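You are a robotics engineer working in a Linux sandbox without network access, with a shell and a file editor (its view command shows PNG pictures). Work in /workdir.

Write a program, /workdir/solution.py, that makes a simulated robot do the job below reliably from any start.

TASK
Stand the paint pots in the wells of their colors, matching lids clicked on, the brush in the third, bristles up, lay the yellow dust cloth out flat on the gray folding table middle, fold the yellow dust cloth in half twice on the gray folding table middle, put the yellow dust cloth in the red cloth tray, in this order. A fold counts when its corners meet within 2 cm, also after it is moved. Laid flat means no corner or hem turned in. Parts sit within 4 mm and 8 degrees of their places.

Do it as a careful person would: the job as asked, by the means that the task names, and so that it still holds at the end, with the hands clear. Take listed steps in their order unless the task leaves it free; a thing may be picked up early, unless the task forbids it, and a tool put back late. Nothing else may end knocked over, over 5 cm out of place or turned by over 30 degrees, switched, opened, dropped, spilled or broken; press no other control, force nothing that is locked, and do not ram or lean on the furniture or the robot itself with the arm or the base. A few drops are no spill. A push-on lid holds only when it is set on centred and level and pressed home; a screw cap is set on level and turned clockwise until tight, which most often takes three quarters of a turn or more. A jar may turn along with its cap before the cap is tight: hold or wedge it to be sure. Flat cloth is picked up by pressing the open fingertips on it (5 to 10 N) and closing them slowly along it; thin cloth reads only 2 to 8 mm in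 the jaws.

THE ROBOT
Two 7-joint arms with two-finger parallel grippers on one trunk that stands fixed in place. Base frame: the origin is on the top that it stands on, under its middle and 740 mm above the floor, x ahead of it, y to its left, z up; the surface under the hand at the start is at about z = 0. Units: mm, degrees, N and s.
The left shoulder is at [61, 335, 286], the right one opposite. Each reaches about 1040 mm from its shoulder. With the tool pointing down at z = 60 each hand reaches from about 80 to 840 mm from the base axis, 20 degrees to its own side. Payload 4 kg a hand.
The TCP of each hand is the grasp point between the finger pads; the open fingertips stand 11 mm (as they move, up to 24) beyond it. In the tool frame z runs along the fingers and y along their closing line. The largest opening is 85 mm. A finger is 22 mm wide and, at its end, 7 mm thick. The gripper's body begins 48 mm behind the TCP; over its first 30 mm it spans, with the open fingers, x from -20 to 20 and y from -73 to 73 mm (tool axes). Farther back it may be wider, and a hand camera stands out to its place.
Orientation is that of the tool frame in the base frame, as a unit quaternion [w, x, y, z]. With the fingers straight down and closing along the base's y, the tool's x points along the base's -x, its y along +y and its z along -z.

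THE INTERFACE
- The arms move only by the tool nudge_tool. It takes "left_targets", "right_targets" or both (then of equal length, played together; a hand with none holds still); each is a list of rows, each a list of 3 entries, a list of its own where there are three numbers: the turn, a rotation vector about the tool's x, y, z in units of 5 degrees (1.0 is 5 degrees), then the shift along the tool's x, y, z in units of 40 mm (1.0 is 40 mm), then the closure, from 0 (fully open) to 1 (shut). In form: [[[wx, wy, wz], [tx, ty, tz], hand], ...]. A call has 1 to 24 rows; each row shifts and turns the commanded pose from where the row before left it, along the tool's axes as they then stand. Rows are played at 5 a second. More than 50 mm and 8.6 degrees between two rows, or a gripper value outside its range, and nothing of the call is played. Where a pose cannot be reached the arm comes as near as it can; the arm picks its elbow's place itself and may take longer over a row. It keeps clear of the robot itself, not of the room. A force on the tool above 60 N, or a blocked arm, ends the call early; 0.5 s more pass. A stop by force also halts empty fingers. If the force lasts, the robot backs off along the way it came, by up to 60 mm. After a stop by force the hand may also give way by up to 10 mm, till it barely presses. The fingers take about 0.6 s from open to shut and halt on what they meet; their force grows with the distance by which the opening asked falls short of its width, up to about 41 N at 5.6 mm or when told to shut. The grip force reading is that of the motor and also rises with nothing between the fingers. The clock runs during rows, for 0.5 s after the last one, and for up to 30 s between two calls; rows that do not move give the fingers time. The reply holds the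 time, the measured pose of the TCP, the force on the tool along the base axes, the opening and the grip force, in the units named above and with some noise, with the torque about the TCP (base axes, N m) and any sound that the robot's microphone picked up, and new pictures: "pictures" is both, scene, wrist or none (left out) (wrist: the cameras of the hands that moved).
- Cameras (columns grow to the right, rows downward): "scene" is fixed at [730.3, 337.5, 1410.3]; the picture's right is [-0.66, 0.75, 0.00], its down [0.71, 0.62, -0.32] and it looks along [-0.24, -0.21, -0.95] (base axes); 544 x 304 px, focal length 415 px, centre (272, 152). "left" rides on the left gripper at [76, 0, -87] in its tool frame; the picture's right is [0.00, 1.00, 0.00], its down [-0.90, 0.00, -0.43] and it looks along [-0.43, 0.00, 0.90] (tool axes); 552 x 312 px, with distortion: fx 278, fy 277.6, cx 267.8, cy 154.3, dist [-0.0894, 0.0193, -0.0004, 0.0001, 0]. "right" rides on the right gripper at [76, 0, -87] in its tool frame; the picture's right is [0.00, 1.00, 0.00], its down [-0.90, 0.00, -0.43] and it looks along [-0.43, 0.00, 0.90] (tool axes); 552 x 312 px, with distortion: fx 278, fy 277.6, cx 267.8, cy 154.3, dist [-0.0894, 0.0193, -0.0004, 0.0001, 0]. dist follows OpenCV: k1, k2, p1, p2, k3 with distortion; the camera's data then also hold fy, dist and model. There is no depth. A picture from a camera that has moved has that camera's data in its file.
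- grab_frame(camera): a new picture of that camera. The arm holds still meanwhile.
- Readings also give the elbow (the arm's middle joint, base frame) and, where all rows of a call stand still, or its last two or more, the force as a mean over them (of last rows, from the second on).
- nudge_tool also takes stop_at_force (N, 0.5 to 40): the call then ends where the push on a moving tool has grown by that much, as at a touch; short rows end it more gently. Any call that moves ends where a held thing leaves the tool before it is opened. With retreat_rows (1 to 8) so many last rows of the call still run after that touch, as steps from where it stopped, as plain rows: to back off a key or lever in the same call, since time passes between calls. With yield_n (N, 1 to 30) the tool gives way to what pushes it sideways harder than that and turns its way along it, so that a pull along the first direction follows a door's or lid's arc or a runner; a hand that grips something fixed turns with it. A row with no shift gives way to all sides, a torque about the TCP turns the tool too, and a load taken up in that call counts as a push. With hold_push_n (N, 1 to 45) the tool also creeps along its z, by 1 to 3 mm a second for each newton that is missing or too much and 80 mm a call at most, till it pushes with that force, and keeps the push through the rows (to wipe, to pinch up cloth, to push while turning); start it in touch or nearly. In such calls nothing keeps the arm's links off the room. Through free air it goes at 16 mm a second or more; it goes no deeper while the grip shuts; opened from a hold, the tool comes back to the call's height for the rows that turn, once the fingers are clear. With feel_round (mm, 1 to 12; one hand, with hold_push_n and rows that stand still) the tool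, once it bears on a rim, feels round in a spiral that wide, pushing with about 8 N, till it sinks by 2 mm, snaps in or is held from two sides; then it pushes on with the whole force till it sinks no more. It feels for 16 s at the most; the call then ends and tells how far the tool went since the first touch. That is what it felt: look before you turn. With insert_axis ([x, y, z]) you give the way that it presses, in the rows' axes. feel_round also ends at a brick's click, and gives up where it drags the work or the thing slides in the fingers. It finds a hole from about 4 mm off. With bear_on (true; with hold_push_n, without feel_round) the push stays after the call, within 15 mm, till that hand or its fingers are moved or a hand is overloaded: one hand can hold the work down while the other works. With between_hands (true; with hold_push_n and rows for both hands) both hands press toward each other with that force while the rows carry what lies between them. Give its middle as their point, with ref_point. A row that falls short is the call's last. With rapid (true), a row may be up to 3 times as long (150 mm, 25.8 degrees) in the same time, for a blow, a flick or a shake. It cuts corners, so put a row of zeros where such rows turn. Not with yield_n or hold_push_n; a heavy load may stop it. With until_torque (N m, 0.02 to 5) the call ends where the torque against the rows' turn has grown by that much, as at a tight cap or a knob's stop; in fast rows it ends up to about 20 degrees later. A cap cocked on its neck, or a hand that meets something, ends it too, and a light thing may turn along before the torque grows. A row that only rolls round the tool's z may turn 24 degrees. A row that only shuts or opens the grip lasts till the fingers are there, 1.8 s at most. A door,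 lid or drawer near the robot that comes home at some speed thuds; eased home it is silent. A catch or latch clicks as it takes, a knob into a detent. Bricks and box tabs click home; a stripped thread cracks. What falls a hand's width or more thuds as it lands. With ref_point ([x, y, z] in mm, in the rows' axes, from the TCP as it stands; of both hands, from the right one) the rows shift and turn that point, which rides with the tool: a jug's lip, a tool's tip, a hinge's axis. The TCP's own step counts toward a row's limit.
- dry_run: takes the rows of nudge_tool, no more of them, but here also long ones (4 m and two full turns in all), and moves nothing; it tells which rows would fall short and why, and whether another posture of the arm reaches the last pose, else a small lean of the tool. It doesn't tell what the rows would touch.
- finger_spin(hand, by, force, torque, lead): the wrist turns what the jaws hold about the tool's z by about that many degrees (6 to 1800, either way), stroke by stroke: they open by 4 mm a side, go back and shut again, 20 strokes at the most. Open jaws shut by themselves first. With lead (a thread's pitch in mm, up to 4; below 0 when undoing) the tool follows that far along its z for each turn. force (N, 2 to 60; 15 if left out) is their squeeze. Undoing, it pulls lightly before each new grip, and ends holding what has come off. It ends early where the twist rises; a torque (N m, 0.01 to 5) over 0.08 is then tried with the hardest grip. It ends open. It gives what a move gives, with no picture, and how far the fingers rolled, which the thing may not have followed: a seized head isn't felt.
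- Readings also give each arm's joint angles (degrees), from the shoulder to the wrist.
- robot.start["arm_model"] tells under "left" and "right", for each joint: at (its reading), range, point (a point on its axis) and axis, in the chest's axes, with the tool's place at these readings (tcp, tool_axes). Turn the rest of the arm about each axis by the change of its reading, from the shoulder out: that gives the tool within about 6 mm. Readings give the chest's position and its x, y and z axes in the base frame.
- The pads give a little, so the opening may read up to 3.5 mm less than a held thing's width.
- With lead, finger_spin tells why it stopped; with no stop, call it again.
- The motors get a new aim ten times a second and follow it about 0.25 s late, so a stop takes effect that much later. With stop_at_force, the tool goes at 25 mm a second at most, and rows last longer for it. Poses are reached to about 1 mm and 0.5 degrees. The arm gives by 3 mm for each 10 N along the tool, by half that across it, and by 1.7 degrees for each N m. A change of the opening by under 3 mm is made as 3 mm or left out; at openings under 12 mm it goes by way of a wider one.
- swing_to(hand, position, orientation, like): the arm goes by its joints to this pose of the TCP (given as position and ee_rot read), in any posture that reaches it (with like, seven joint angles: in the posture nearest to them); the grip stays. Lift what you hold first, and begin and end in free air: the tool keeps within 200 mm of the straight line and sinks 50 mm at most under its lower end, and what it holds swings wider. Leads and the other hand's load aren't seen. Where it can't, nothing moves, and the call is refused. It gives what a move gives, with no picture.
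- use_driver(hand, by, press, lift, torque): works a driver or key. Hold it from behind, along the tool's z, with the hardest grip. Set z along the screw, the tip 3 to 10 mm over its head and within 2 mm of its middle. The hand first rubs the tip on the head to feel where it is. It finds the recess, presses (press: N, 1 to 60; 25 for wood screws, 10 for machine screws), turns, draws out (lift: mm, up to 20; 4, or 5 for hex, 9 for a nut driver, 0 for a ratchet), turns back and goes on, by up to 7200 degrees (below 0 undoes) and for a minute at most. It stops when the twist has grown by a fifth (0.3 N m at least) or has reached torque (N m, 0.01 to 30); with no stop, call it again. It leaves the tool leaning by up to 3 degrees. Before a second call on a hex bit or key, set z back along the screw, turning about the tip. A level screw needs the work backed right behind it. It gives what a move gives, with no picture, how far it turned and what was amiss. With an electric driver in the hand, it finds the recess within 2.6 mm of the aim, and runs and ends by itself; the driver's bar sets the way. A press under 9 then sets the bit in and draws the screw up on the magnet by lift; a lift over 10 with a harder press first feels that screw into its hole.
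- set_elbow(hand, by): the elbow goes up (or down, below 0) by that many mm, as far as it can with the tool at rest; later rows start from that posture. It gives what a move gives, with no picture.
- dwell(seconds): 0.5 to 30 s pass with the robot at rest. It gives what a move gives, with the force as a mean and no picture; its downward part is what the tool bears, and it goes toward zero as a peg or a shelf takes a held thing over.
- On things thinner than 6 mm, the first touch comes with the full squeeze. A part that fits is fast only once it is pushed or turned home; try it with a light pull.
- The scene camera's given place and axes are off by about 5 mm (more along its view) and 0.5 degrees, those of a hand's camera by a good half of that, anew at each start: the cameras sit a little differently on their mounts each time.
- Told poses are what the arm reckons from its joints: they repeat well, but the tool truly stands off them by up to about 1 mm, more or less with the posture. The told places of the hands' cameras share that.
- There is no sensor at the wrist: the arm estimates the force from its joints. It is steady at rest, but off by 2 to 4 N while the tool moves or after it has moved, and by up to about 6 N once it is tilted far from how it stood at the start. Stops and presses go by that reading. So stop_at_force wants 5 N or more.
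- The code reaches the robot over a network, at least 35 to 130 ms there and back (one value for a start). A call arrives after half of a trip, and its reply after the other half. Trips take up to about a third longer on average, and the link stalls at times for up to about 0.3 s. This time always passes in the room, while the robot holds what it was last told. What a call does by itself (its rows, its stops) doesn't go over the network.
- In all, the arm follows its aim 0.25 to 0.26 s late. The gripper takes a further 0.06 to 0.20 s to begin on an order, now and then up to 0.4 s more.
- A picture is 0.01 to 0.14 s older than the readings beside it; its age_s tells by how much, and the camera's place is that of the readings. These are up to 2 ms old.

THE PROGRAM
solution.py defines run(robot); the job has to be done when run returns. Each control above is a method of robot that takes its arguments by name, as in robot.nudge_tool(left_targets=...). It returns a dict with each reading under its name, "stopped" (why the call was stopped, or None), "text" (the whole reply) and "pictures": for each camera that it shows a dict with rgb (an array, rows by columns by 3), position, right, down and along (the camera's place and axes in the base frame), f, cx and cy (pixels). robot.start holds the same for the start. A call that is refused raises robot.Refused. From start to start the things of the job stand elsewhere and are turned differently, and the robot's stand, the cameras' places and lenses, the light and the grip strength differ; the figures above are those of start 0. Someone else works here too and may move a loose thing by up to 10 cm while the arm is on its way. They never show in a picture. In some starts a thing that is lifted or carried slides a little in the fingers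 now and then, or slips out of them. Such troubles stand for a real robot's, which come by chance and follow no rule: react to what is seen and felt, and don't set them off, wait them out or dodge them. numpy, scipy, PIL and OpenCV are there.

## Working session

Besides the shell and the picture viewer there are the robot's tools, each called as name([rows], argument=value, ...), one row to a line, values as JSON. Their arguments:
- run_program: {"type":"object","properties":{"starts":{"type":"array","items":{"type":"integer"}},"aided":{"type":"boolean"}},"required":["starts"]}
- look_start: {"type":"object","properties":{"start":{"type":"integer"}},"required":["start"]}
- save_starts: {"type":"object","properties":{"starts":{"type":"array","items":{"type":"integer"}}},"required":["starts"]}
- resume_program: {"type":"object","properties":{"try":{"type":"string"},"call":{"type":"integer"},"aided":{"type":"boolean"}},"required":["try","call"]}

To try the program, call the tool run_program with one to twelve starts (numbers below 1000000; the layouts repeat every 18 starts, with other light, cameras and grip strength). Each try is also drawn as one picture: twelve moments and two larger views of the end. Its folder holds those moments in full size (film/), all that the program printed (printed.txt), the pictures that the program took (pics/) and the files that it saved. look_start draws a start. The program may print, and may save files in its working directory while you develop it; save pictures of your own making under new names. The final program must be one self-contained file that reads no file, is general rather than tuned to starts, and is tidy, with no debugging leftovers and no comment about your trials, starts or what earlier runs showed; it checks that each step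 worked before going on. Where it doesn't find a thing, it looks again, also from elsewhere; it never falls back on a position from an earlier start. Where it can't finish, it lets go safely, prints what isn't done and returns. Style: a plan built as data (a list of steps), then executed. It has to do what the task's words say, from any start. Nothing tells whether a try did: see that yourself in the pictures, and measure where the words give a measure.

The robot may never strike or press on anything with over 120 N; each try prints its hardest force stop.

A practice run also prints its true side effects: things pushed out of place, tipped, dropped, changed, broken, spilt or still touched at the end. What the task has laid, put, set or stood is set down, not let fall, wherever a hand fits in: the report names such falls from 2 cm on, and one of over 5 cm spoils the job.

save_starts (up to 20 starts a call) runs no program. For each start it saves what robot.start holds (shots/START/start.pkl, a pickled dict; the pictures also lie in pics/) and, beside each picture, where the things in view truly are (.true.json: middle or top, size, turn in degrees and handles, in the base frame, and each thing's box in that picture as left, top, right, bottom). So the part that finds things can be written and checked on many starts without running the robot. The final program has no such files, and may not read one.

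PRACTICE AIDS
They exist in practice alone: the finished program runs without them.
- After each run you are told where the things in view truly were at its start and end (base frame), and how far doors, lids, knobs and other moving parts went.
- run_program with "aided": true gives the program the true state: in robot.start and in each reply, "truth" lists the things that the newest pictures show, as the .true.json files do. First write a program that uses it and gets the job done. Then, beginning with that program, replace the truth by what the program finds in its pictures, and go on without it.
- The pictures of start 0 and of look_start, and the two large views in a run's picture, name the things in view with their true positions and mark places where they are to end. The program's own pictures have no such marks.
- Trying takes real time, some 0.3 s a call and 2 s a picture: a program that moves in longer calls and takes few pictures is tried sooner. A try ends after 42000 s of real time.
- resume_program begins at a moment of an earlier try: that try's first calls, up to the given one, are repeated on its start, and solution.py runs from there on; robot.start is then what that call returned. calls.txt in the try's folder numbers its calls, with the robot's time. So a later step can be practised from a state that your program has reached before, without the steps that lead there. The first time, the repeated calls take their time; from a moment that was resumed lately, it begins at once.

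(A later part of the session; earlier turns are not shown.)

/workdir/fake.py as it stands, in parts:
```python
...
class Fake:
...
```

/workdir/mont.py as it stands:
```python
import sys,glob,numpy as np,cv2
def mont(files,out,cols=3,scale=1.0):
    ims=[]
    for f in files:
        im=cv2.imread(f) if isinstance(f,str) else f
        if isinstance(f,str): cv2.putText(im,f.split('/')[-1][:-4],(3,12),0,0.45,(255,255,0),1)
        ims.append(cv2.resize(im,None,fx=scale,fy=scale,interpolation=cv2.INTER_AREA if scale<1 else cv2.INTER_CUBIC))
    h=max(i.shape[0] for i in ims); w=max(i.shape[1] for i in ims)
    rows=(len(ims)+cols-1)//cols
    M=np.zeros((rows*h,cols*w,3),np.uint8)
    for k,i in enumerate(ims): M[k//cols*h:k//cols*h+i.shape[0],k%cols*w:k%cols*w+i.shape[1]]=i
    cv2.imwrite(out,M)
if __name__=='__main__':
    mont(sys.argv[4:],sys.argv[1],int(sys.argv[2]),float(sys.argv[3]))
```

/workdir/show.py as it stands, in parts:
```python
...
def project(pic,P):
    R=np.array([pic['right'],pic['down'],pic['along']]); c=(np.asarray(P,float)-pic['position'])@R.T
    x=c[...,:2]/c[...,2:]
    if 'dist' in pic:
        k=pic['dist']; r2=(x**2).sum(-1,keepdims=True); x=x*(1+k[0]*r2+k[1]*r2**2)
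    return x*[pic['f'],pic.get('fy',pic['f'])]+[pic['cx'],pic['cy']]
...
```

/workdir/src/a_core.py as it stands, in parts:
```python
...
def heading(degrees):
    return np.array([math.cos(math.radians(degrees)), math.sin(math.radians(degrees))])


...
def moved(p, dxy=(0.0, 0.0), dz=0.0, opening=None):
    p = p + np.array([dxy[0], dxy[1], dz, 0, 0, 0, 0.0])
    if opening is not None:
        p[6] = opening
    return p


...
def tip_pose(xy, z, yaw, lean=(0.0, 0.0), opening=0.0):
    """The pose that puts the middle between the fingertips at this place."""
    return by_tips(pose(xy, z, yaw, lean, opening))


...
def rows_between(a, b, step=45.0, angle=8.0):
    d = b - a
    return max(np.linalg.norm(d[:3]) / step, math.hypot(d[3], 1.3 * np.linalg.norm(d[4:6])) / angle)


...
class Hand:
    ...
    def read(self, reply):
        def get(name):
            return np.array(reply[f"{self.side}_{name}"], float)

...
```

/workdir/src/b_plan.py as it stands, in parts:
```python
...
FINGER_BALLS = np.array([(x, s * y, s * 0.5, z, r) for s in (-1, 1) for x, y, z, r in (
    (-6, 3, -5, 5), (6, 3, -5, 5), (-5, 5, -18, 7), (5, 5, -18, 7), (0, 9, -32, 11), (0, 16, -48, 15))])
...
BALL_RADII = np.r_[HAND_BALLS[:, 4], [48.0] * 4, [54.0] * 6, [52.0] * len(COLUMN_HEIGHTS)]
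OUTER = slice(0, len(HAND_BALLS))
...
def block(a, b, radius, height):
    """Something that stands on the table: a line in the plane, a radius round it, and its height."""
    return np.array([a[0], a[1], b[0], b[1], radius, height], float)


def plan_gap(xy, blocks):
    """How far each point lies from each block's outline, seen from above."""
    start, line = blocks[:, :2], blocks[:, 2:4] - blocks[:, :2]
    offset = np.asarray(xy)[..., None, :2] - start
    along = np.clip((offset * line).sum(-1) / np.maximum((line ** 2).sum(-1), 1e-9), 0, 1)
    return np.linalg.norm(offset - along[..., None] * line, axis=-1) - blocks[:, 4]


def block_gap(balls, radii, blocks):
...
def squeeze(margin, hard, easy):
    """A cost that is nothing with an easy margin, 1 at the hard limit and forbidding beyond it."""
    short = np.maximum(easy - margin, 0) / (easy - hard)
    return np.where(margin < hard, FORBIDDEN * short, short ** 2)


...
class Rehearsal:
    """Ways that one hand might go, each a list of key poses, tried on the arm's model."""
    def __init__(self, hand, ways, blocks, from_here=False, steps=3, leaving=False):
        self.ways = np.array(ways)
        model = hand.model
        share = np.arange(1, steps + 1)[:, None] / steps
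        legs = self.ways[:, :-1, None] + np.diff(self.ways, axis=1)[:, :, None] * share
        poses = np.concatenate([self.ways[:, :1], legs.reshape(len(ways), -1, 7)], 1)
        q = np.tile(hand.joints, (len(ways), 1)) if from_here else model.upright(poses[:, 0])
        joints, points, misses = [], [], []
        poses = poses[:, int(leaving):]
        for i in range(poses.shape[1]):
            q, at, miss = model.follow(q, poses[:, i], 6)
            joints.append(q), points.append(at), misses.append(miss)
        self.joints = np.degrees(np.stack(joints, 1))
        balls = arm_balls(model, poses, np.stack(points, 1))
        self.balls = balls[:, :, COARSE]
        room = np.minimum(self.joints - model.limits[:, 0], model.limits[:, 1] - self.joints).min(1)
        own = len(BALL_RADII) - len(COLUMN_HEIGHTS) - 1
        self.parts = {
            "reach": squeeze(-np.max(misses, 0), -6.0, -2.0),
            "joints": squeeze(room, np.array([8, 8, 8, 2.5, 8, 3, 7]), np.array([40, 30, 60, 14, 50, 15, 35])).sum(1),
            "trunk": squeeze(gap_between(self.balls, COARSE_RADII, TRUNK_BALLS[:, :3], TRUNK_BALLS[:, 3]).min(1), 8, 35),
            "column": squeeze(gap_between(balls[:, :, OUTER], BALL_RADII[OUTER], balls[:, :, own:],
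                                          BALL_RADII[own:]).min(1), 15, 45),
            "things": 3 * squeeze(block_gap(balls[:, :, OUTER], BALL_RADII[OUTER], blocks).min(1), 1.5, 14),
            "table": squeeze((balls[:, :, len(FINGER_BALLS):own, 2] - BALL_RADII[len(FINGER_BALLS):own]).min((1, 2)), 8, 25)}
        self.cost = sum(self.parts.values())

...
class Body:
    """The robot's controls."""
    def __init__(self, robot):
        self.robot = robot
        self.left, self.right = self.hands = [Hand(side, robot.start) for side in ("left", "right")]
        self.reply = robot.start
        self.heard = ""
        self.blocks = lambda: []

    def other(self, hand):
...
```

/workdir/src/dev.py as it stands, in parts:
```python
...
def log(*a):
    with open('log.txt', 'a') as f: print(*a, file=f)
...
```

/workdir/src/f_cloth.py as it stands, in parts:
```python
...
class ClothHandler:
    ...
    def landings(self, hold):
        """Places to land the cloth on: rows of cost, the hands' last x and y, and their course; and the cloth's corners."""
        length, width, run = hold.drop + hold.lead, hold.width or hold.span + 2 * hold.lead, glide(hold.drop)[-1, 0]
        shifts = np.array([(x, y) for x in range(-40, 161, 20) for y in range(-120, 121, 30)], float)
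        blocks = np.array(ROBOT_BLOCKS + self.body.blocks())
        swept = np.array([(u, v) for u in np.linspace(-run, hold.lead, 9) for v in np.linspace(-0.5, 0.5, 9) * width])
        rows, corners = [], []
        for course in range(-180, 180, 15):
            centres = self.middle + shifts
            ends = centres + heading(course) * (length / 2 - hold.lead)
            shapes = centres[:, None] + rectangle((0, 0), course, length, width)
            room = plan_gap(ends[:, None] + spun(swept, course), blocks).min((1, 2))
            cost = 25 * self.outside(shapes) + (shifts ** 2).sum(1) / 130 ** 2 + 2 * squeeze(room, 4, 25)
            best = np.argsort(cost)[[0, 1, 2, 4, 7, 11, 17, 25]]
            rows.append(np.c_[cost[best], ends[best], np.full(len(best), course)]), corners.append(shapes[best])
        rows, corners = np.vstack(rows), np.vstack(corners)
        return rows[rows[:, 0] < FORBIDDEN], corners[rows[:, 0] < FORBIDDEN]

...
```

View /workdir/v/a.png

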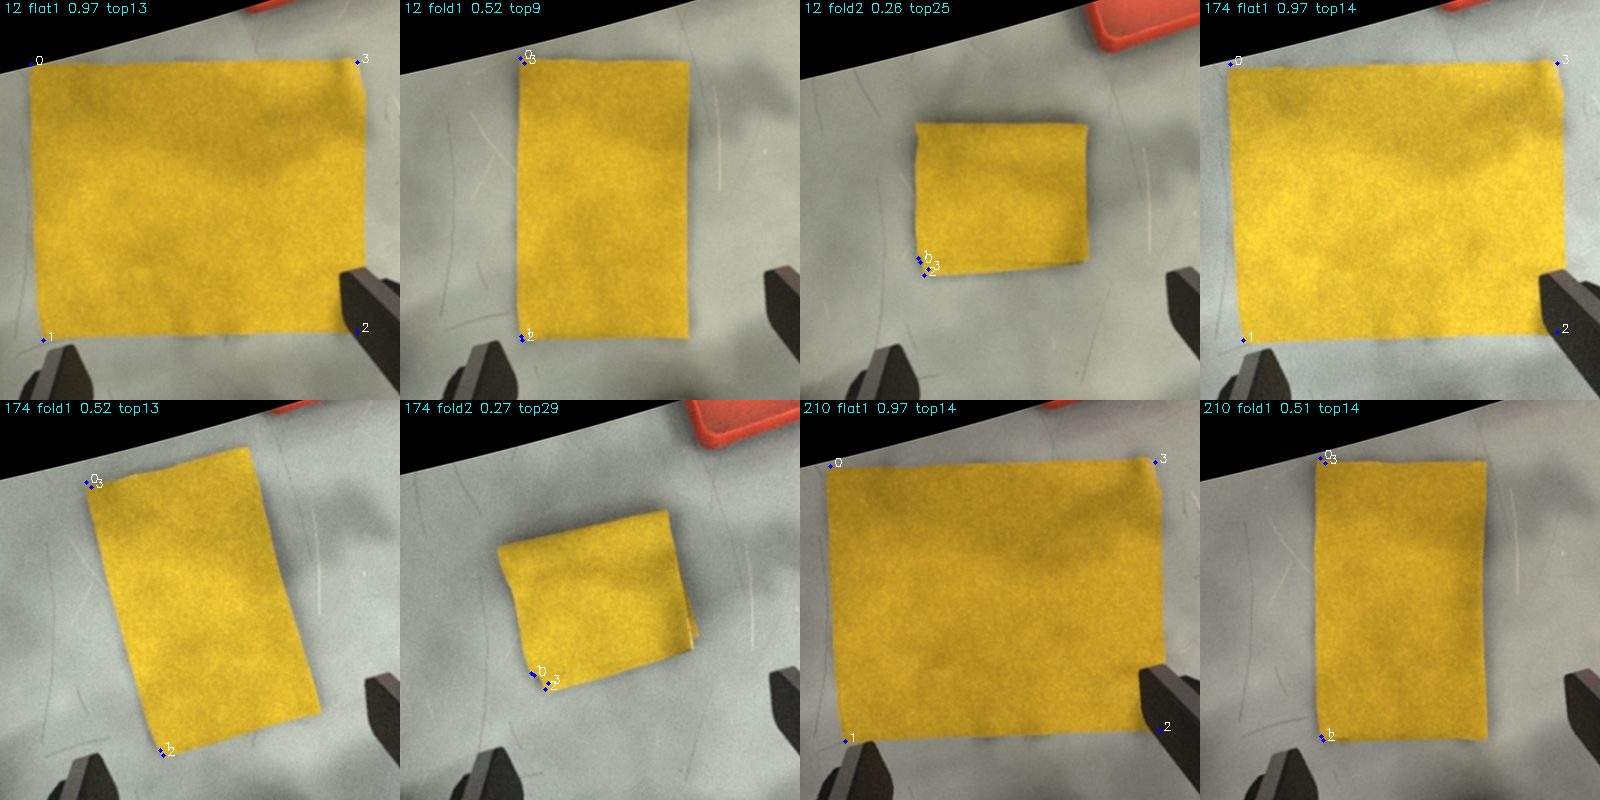

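```bash
cd /workdir
python3 - <<'E'
import re
p='src/b_plan.py'; s=open(p).read()
s=s.replace('''            "things": 3 * squeeze(block_gap(balls[:, :, OUTER], BALL_RADII[OUTER], blocks).min(1), 1.5, 14),
            "table": squeeze((balls[:, :, len(FINGER_BALLS):own, 2] - BALL_RADII[len(FINGER_BALLS):own]).min((1, 2)), 8, 25)}''',
'''            "things": 3 * squeeze(block_gap(balls[:, :, OUTER], BALL_RADII[OUTER], blocks[1:]).min(1), 1.5, 14),
            "table": squeeze(block_gap(balls[:, :, len(FINGER_BALLS):own], BALL_RADII[len(FINGER_BALLS):own],
                                       blocks[:1]).min(1), 6, 20)}''')
s=s.replace('''        self.blocks = lambda: []
''','''        self.table = table_top(1e4)
        self.things = lambda: []

    def blocks(self):
        """The table's top and then all that stands on it."""
        return [self.table] + self.things()
''')
s=s.replace('''def plan_gap(''','''def table_top(left_edge):
    return block((-1e4, left_edge - 1e5), (1e4, left_edge - 1e5), 1e5, 0)


def plan_gap(''')
open(p,'w').write(s)
p='src/f_cloth.py'; s=open(p).read()
s=s.replace("ROBOT_BLOCKS + self.body.blocks()","ROBOT_BLOCKS + self.body.things()")
open(p,'w').write(s)
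p='src/a_core.py'; s=open(p).read()
s=s.replace('''    d = b - a
    return max(np.linalg.norm(d[:3]) / step, math.hypot(d[3], 1.3 * np.linalg.norm(d[4:6])) / angle)''','''    d = b - a
    tilt, lean = math.hypot(d[4], d[5]), max(math.hypot(a[4], a[5]), math.hypot(b[4], b[5]))
    return max(np.linalg.norm(d[:3]) / step, math.hypot(abs(d[3]) + tilt * lean / 120, tilt) / angle)''')
open(p,'w').write(s)
E
cat /tmp/st.py 2>/dev/null | head -30; cat build.sh
./build.sh; cat > /tmp/k1.py <<'E'
import sys; sys.path.insert(0,'/workdir')
exec(open('/workdir/solution.py').read())
from fake import Fake
np.set_printoptions(precision=1,suppress=True,linewidth=200)
r=Fake(12,globals()); b=Body(r); L=b.left
for edge in (500,600):
  b.table=table_top(edge)
  for phi in (90,105,120,135):
    for th in (60,75,90):
        out=[]
        for x in (300,380,460,540,620):
            g=heading(phi); best=[]
            for yaw in (phi-90,phi+90):
                p=tip_pose((x,edge+8),4,yaw,-g*th,0); q=moved(p,g*50,opening=60)
                t=Rehearsal(L,[[q,p]],b.blocks()); best.append((t.cost[0],max(t.parts,key=lambda k:t.parts[k][0])[:2],t.joints[0,-1,5]))
            out.append(' '.join(f'{min(c,999):5.1f}{w}' for c,w,j in best)+f' j6 {best[0][2]:4.0f}')
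        print(edge,phi,th,' | '.join(out))
E
python3 /tmp/k1.py
```

```text
import sys,os,numpy as np
sys.path.insert(0,'/workdir'); os.chdir('/workdir')
from fake import Fake
M={}; exec(open('solution.py').read(),M); globals().update(M)
def setup(n):
    r=Fake(n,M); b=Body(r); T=r.T; mid=np.array(T['pot holder']['centre'][:2])-(400,34); tray=T['red cloth tray']
    b.blocks=lambda: tray_blocks(tray) + [block(mid + (400, 30), mid + (460, 30), 27, 67), block(mid + (340, 30), mid + (340, 30), 12, 95), block(mid + (345, 34), mid + (455, 34), 45, 22)]
    return b,ClothHandler(b,mid),mid,tray
def why(b,fl):
    t=[Rehearsal(h,k[None],b.blocks()) for h,k in fl.items()]
    return [{k:round(float(v[0]),1) for k,v in x.parts.items() if v[0]>.3} for x in t], t[0].clear_of(t[1].balls).round(1) if t[1:] else 0
def closest(b,fl):
    t=[Rehearsal(h,k[None],b.blocks()) for h,k in fl.items()]
    A,B=t[0].balls[0],t[1].balls[0]; g=np.linalg.norm(A[:,:,None]-B[:,None],axis=-1)-COARSE_RADII[:,None]-COARSE_RADII
    i=np.unravel_index(g.argmin(),g.shape); return g.min().round(),i,A[i[0],i[1]].round(),B[i[0],i[2]].round()
#!/bin/bash
# usage: build.sh [extra files...]
cd /workdir; cat src/[a-z]_*.py "$@" > solution.py; python3 -c "import ast;ast.parse(open('solution.py').read())"
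500 90 60   0.0re   0.0re j6   81 |   0.0re   0.0re j6   85 |   0.0re   0.0re j6   90 |   0.3jo   0.3jo j6   97 | 999.0re 999.0re j6  118
500 90 75   0.1jo   0.1jo j6   97 |   0.4jo   0.4jo j6  100 | 125.5jo 125.5jo j6  106 | 999.0re 999.0re j6  139 | 999.0re 999.0re j6  132
500 90 90 164.9jo 164.9jo j6  112 | 208.1jo 208.1jo j6  116 | 487.5jo 482.6jo j6  119 | 999.0re 999.0re j6  131 | 999.0re 999.0re j6  110
500 105 60   0.0re   0.0re j6   72 |   0.0re   0.0re j6   73 |   0.0re   0.0re j6   75 |   0.0re   0.0re j6   79 |   0.0re   0.0jo j6   85
500 105 75   0.0re   0.0re j6   86 |   0.0re   0.0re j6   87 |   0.0re   0.0re j6   89 |   0.0re   0.0re j6   93 | 257.2jo 257.4jo j6   99
500 105 90   0.4jo   0.4jo j6  101 |   0.5jo   0.5jo j6  102 |   0.8jo   0.8jo j6  104 | 999.0jo 999.0jo j6  139 | 999.0re 999.0re j6  111
500 120 60   0.0re   0.0re j6   60 |   0.0re   0.0re j6   58 |   0.0re   0.0re j6   58 |   0.0re   0.0re j6   59 |   0.0re   0.0jo j6   62
500 120 75   0.0re   0.0re j6   75 |   0.0re   0.0re j6   72 |   0.0re   0.0re j6   72 |   0.0re   0.0re j6   72 |   0.0re   0.0re j6   74
500 120 90   0.0re   0.0re j6   89 |   0.0re   0.0re j6   87 |   0.0re   0.0re j6   86 |   0.0re   0.0re j6   87 |   0.0jo   0.0jo j6   89
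500 135 60   0.0re   0.0re j6   47 |   0.0re   0.0re j6   41 |   0.0re   0.0re j6   37 |   0.0re   0.0re j6   36 |   0.0re   0.1jo j6   37
500 135 75   0.0re   0.0ta j6   61 |   0.0re   0.0ta j6   55 |   0.0re   0.0ta j6   51 |   0.0re   0.0ta j6   48 |   0.0re   0.0ta j6   47
500 135 90   0.0re 102.8ta j6   75 |   0.0re 102.8ta j6   70 |   0.0re 102.8ta j6   67 |   0.0re 102.8ta j6   66 |   0.0re 102.8ta j6   67
600 90 60   0.3jo   0.3jo j6   98 | 103.2jo 103.2jo j6  102 | 995.8jo 995.9jo j6  147 | 999.0re 999.0re j6  128 | 999.0re 999.0re j6 -119
600 90 75 239.4jo 239.4jo j6  116 | 999.0jo 999.0jo j6  155 | 999.0re 999.0re j6  130 | 999.0re 999.0re j6   68 | 999.0re 999.0re j6  192
600 90 90 999.0jo 999.0jo j6  159 | 999.0re 999.0re j6  153 | 999.0re 999.0re j6  128 | 999.0re 999.0re j6  523 | 999.0re 999.0re j6  159
600 105 60   0.0re   0.0re j6   89 |   0.0re   0.0re j6   90 |   0.0jo   0.0jo j6   92 | 747.9jo 748.5jo j6  136 | 999.0re 999.0re j6  120
600 105 75 109.0jo 109.0jo j6  105 | 123.8jo 123.8jo j6  106 | 192.1jo 192.1jo j6  108 | 999.0re 999.0re j6  123 | 999.0re 999.0re j6  130
600 105 90 266.3jo 266.3jo j6  120 | 406.6jo 406.6jo j6  119 | 999.0re 999.0re j6  130 | 999.0re 999.0re j6  139 | 999.0re 999.0re j6  101
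600 120 60   0.0re   0.0re j6   77 |   0.0re   0.0re j6   75 |   0.0re   0.0re j6   75 |   0.0re   0.0re j6   77 |   0.0re   0.1jo j6   81
600 120 75   0.0re   0.0re j6   92 |   0.0re   0.0re j6   90 |   0.0re   0.0re j6   89 |   0.0re   0.0re j6   90 |   0.9jo   1.1jo j6   95
600 120 90 116.2jo 116.2jo j6  107 |   0.9jo   0.9jo j6  104 |   0.8jo   0.8jo j6  104 | 124.4jo 124.5jo j6  104 | 999.0re 999.0re j6  110
600 135 60   0.0re   0.0re j6   64 |   0.0re   0.0re j6   59 |   0.0re   0.0re j6   56 |   0.0re   0.0re j6   55 |   0.0re   0.1jo j6   56
600 135 75   0.0re   0.0ta j6   78 |   0.0re   0.0ta j6   73 |   0.0re   0.0ta j6   69 |   0.0re   0.0ta j6   67 |   0.0re   0.0ta j6   67
600 135 90   0.0re 102.8ta j6   92 |   0.0re 102.8ta j6   87 |   0.0re 102.8ta j6   84 |   0.0re 102.8ta j6   83 |   0.0jo 102.8ta j6   83
```

```bash
cd /workdir && grep -n "table_top\|things" src/b_plan.py src/f_cloth.py | head -20; python3 - <<'E'
import json,glob
for n in (12,10,1,2):
    for f in glob.glob(f'/workdir/shots/{n}/pics/*scene.true.json'):
        d=json.load(open(f)); d=d if isinstance(d,list) else d.get('things',d)
        for t in d:
            if 'table' in t['name'] or 'tray' in t['name']: print(n,{k:v for k,v in t.items() if k!='box'})
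E
```

```text
src/b_plan.py:52:def table_top(left_edge):
src/b_plan.py:142:            "things": 3 * squeeze(block_gap(balls[:, :, OUTER], BALL_RADII[OUTER], blocks[1:]).min(1), 1.5, 14),
src/b_plan.py:159:        self.table = table_top(1e4)
src/b_plan.py:160:        self.things = lambda: []
src/b_plan.py:164:        return [self.table] + self.things()
src/f_cloth.py:116:        blocks = np.array(ROBOT_BLOCKS + self.body.things())
12 {'name': 'gray folding table middle', 'top': [250.0, 100.0, 0.0], 'size': [400.0, 400.0], 'yaw': -180.0}
12 {'name': 'red cloth tray inside', 'top': [587.0, -51.0, 4.0], 'size': [214.0, 184.0], 'yaw': -162.0}
12 {'name': 'red cloth tray', 'centre': [587.0, -51.0, 15.0], 'size': [225.0, 195.0, 30.0], 'yaw': -162.0, 'tilt': 0, 'foot_top_z': [0.0, 30.0]}
10 {'name': 'gray folding table middle', 'top': [250.0, 100.0, 0.0], 'size': [400.0, 400.0], 'yaw': -180.0}
10 {'name': 'red cloth tray inside', 'top': [580.0, -134.0, 4.0], 'size': [214.0, 184.0], 'yaw': -176.0}
10 {'name': 'red cloth tray', 'centre': [580.0, -134.0, 15.0], 'size': [225.0, 195.0, 30.0], 'yaw': -176.0, 'tilt': 0, 'foot_top_z': [0.0, 30.0]}
1 {'name': 'gray folding table middle', 'top': [200.0, 100.0, 0.0], 'size': [400.0, 400.0], 'yaw': -180.0}
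1 {'name': 'red cloth tray inside', 'top': [490.0, -77.0, 4.0], 'size': [214.0, 184.0], 'yaw': 152.0}
1 {'name': 'red cloth tray', 'centre': [490.0, -77.0, 15.0], 'size': [225.0, 195.0, 30.0], 'yaw': 152.0, 'tilt': 0, 'foot_top_z': [0.0, 30.0]}
2 {'name': 'gray folding table middle', 'top': [150.0, 100.0, 0.0], 'size': [400.0, 400.0], 'yaw': -180.0}
2 {'name': 'red cloth tray inside', 'top': [497.0, -89.0, 4.0], 'size': [214.0, 184.0], 'yaw': -153.0}
2 {'name': 'red cloth tray', 'centre': [497.0, -89.0, 15.0], 'size': [225.0, 195.0, 30.0], 'yaw': -153.0, 'tilt': 0, 'foot_top_z': [0.0, 30.0]}
```

```bash
cd /workdir && python3 - <<'E'
import pickle,numpy as np,cv2,json,glob
from mont import mont
from show import project
ims=[]
for n in range(18):
    s=pickle.load(open(f'shots/{n}/start.pkl','rb')); T={}
    for f in glob.glob(f'shots/{n}/pics/*.true.json'):
        d=json.load(open(f)); d=d if isinstance(d,list) else d.get('things',d)
        for t in d: T[t['name']]=t
    mid=np.array(T['pot holder']['centre'][:2])-(400,34)
    pic=s['pictures']['left']
    X,Y=np.meshgrid(mid[0]+np.arange(600,-50,-2.5),mid[1]+np.arange(600,250,-2.5),indexing='ij')
    P=np.dstack([X,Y,0*X]); uv=project(pic,P).astype('f4'); c=(P-pic['position'])@np.array([pic['right'],pic['down'],pic['along']]).T
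    uv[(c[...,2]<1)|(np.hypot(c[...,0],c[...,1])>1.3*c[...,2])]=-9
    im=cv2.remap(pic['rgb'][...,::-1].copy(),uv[...,0],uv[...,1],cv2.INTER_CUBIC)
    im[::6,60]=(0,0,255); im[40,::6]=(0,0,255); cv2.putText(im,str(n),(3,14),0,.5,(0,255,255),1); ims.append(im)
mont(ims,'v/a.png',9,1.3)
E
```

```text
(no output)
```

View /workdir/v/a.png

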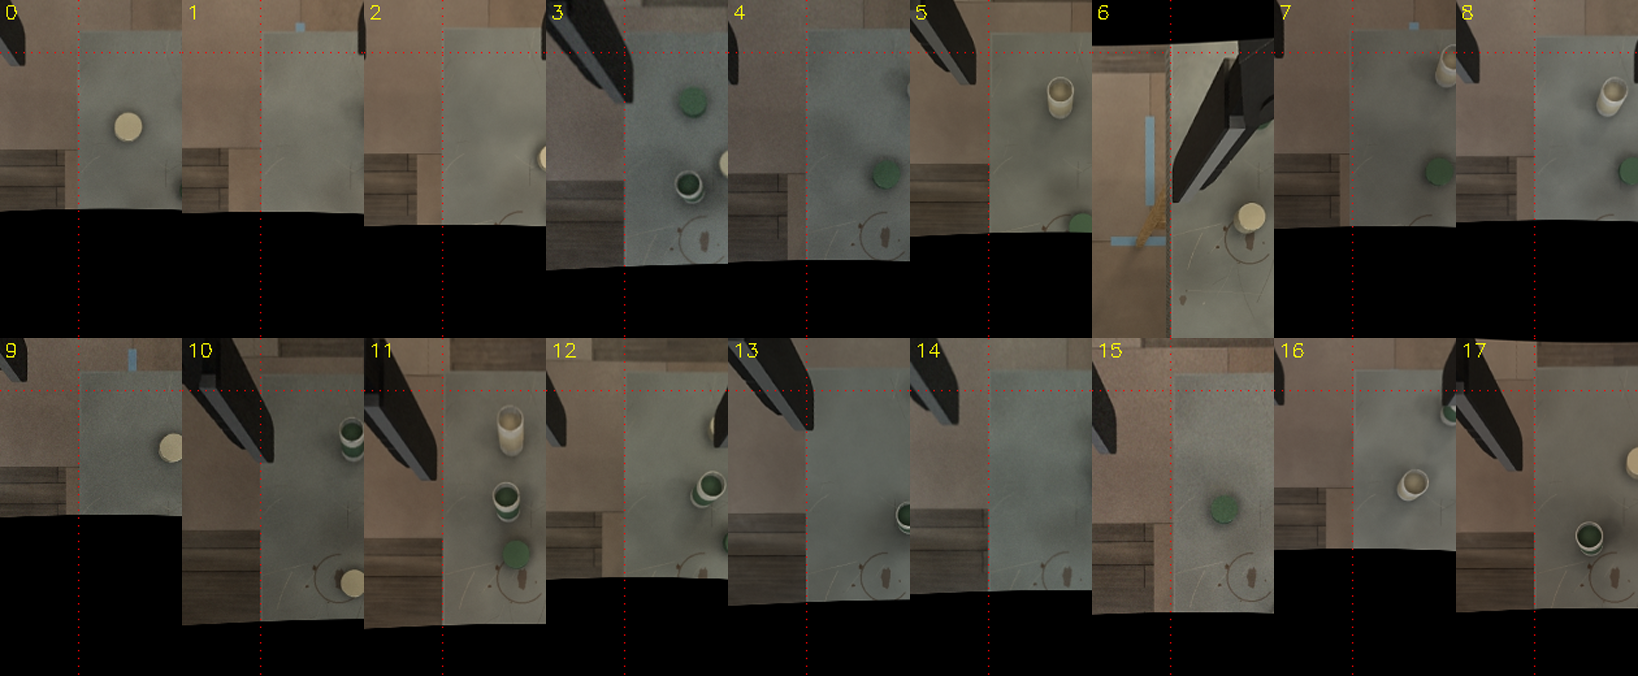

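```bash
cd /workdir; ls runs/003_start0 runs/003_start0/pics start0/pics 2>/dev/null | head -60; python3 - <<'E'
import pickle
L=pickle.load(open('runs/003_start0/log.pkl','rb'))
print(type(L),len(L)); 
for l in L[:40]:
    if isinstance(l,dict): print(list(l.keys())[:8])
    else: print(type(l),[type(x) if not isinstance(x,str) else x for x in l])
E
cat shots/0/pics/000_scene.true.json | head -c 2500
```

```text
runs/003_start0:
calls.txt
film.png
log.pkl
printed.txt
solution.py

start0/pics:
000_left.json
000_left.png
000_right.json
000_right.png
000_scene.json
000_scene.png
<class 'list'> 11
<class 'tuple'> ['left', <class 'dict'>]
<class 'tuple'> ['right', <class 'dict'>]
<class 'tuple'> ['left', <class 'dict'>]
<class 'tuple'> ['left', <class 'dict'>]
<class 'tuple'> ['left', <class 'dict'>]
<class 'tuple'> ['left', <class 'dict'>]
<class 'tuple'> ['left', <class 'dict'>]
<class 'tuple'> ['left', <class 'dict'>]
<class 'tuple'> ['left', <class 'dict'>]
<class 'tuple'> ['left', <class 'dict'>]
<class 'tuple'> ['scene', <class 'dict'>]
{"time_s": 0.0, "things": [{"name": "cream paint pot", "centre": [584.0, 293.0, 25.0], "size": [44.0, 44.0, 50.0], "yaw": 178.0, "tilt": 0, "foot_top_z": [0.0, 50.0], "box": [281, 242, 295, 258]}, {"name": "green paint pot", "centre": [469.0, 229.0, 25.0], "size": [44.0, 44.0, 50.0], "yaw": 10.0, "tilt": 0, "foot_top_z": [0.0, 50.0], "box": [288, 203, 302, 218]}, {"name": "stubby touch-up brush", "centre": [456.0, 111.0, 46.0], "size": [22.0, 22.0, 92.0], "yaw": -176.0, "tilt": 0, "foot_top_z": [0.0, 92.0], "box": [268, 177, 274, 190]}, {"name": "cream pot lid", "centre": [551.0, 454.0, 7.0], "size": [51.0, 51.0, 13.0], "yaw": -146.0, "tilt": 0, "foot_top_z": [0.0, 13.0], "box": [324, 268, 341, 284]}, {"name": "green pot lid", "centre":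 [432.0, 329.0, 7.0], "size": [51.0, 51.0, 13.0], "yaw": -97.0, "tilt": 0, "foot_top_z": [0.0, 13.0], "box": [317, 215, 333, 230]}, {"name": "yellow dust cloth", "centre": [228.0, 26.0, 18.0], "corners": [[369.0, -51.0, 1.0], [249.0, 95.0, 9.0], [122.0, 89.0, 7.0], [199.0, -96.0, 16.0]], "top_z": 61.0, "own_corners": [[260.0, 78.0, 1.0], [122.0, 89.0, 7.0], [182.0, -81.0, 1.0], [369.0, -51.0, 1.0]], "lies_open": 0.33, "box": [253, 96, 326, 143]}, {"name": "gray folding table middle", "top": [200.0, 100.0, 0.0], "size": [400.0, 400.0], "yaw": 180.0}, {"name": "red cloth tray inside", "top": [512.0, -107.0, 4.0], "size": [214.0, 184.0], "yaw": -164.0}, {"name": "red cloth tray", "centre": [512.0, -107.0, 15.0], "size": [225.0, 195.0, 30.0], "yaw": -164.0, "tilt": 0, "foot_top_z": [0.0, 30.0], "box": [174, 120, 251, 197]}, {"name": "pot holder", "centre": [600.0, 134.0, 11.0], "size": [186.0, 80.0, 22.0], "yaw": 180.0, "tilt": 0, "foot_top_z": [0.0, 22.0], "box": [220, 193, 275, 252]}]}
```

```bash
cd /workdir && python3 - <<'E'
import pickle,numpy as np,cv2
from mont import mont
from show import project
L=pickle.load(open('runs/003_start0/log.pkl','rb'))
ims=[]
for i,(c,r) in enumerate(L):
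    pic=r['pictures'][c] if 'pictures' in r else r
    print(i,c,np.round(pic['position']),np.round(pic['along'],2))
    if c=='left' and i>1: ims.append(pic['rgb'][...,::-1].copy())
mont(ims,'v/a.png',3)
E
```

```text
0 left [448. 279. 412.] [ 0.01  0.   -1.  ]
1 right [ 317. -150.  440.] [ 0.01  0.   -1.  ]
2 left [544. 132. 197.] [ 0.43 -0.01 -0.9 ]
3 left [576. 134. 218.] [ 0.09 -0.01 -1.  ]
4 left [391. 229. 187.] [ 0.43  0.   -0.9 ]
5 left [508. 292. 188.] [ 0.43 -0.   -0.9 ]
6 left [356. 329. 157.] [ 0.43  0.01 -0.9 ]
7 left [474. 454. 157.] [ 0.43 -0.   -0.9 ]
8 left [380. 110. 217.] [ 0.43 -0.01 -0.9 ]
9 left [224.  26. 311.] [ 0.01 -0.   -1.  ]
10 scene [ 730.  338. 1410.] [-0.24 -0.21 -0.95]
```

View /workdir/v/a.png

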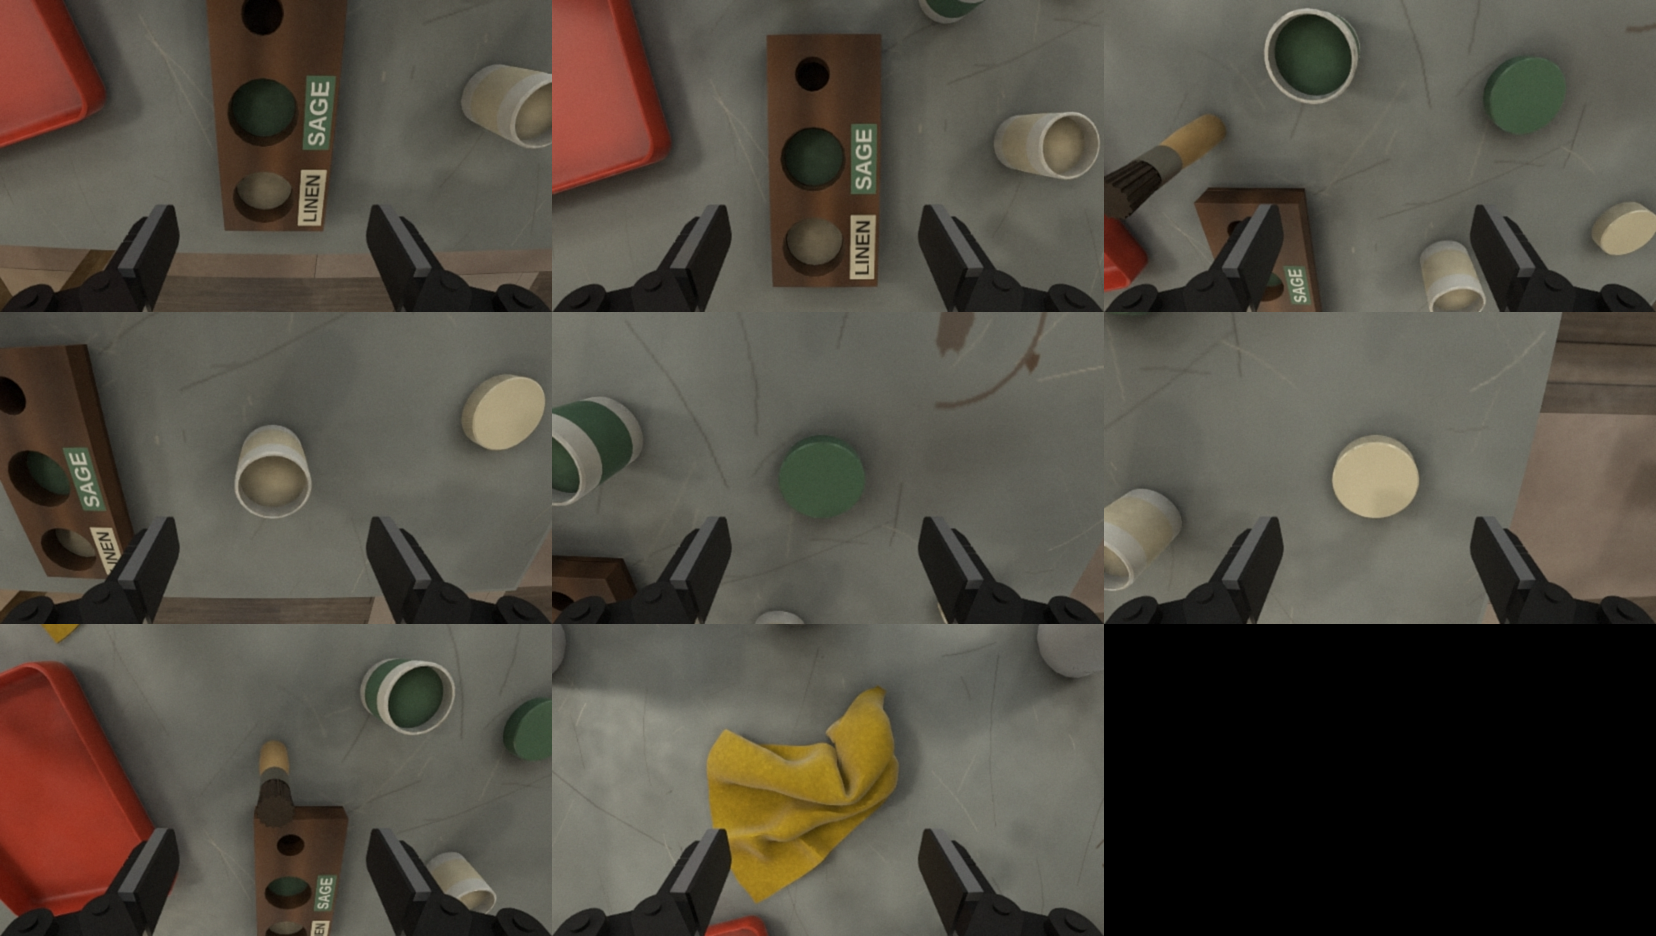

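```bash
cd /workdir && python3 - <<'E'
import pickle,numpy as np,cv2
from mont import mont
from show import project
L=pickle.load(open('runs/003_start0/log.pkl','rb'))
ims=[]
def ortho(pic,c,z,hx,hy,res):
    X,Y=np.meshgrid(c[0]+np.arange(-hx,hx,res),c[1]-np.arange(-hy,hy,res))
    uv=project(pic,np.dstack([X,Y,0*X+z])).astype('f4'); return np.clip(cv2.remap(pic['rgb'][...,::-1].copy(),uv[...,0],uv[...,1],cv2.INTER_CUBIC)*2.0,0,255).astype('u1')
for i in (3,2):
    pic=L[i][1]['pictures']['left']; im=ortho(pic,(600,134),22,110,55,.25)
    for x in range(-100,101,10): im[:6,int((x+110)*4)]=(0,255,255)
    for y in range(-50,51,10): im[int((55-y)*4),:6]=(0,255,255)
    ims.append(im)
for i,box in ((8,(130,100,230,215)),(5,(225,100,325,215)),(4,(0,100,130,230))):
    pic=L[i][1]['pictures']['left']; ims.append(cv2.resize(np.clip(pic['rgb'][box[1]:box[3],box[0]:box[2],::-1]*1.6,0,255).astype('u1'),None,fx=3.3,fy=3.3,interpolation=cv2.INTER_CUBIC))
row=np.zeros((440,1760,3),'u1'); x=0
for im in ims[2:]: row[:im.shape[0],x:x+im.shape[1]]=im; x+=im.shape[1]
cv2.imwrite('v/a.png',np.vstack([np.hstack(ims[:2]),row]))
E
```

```text
(no output)
```

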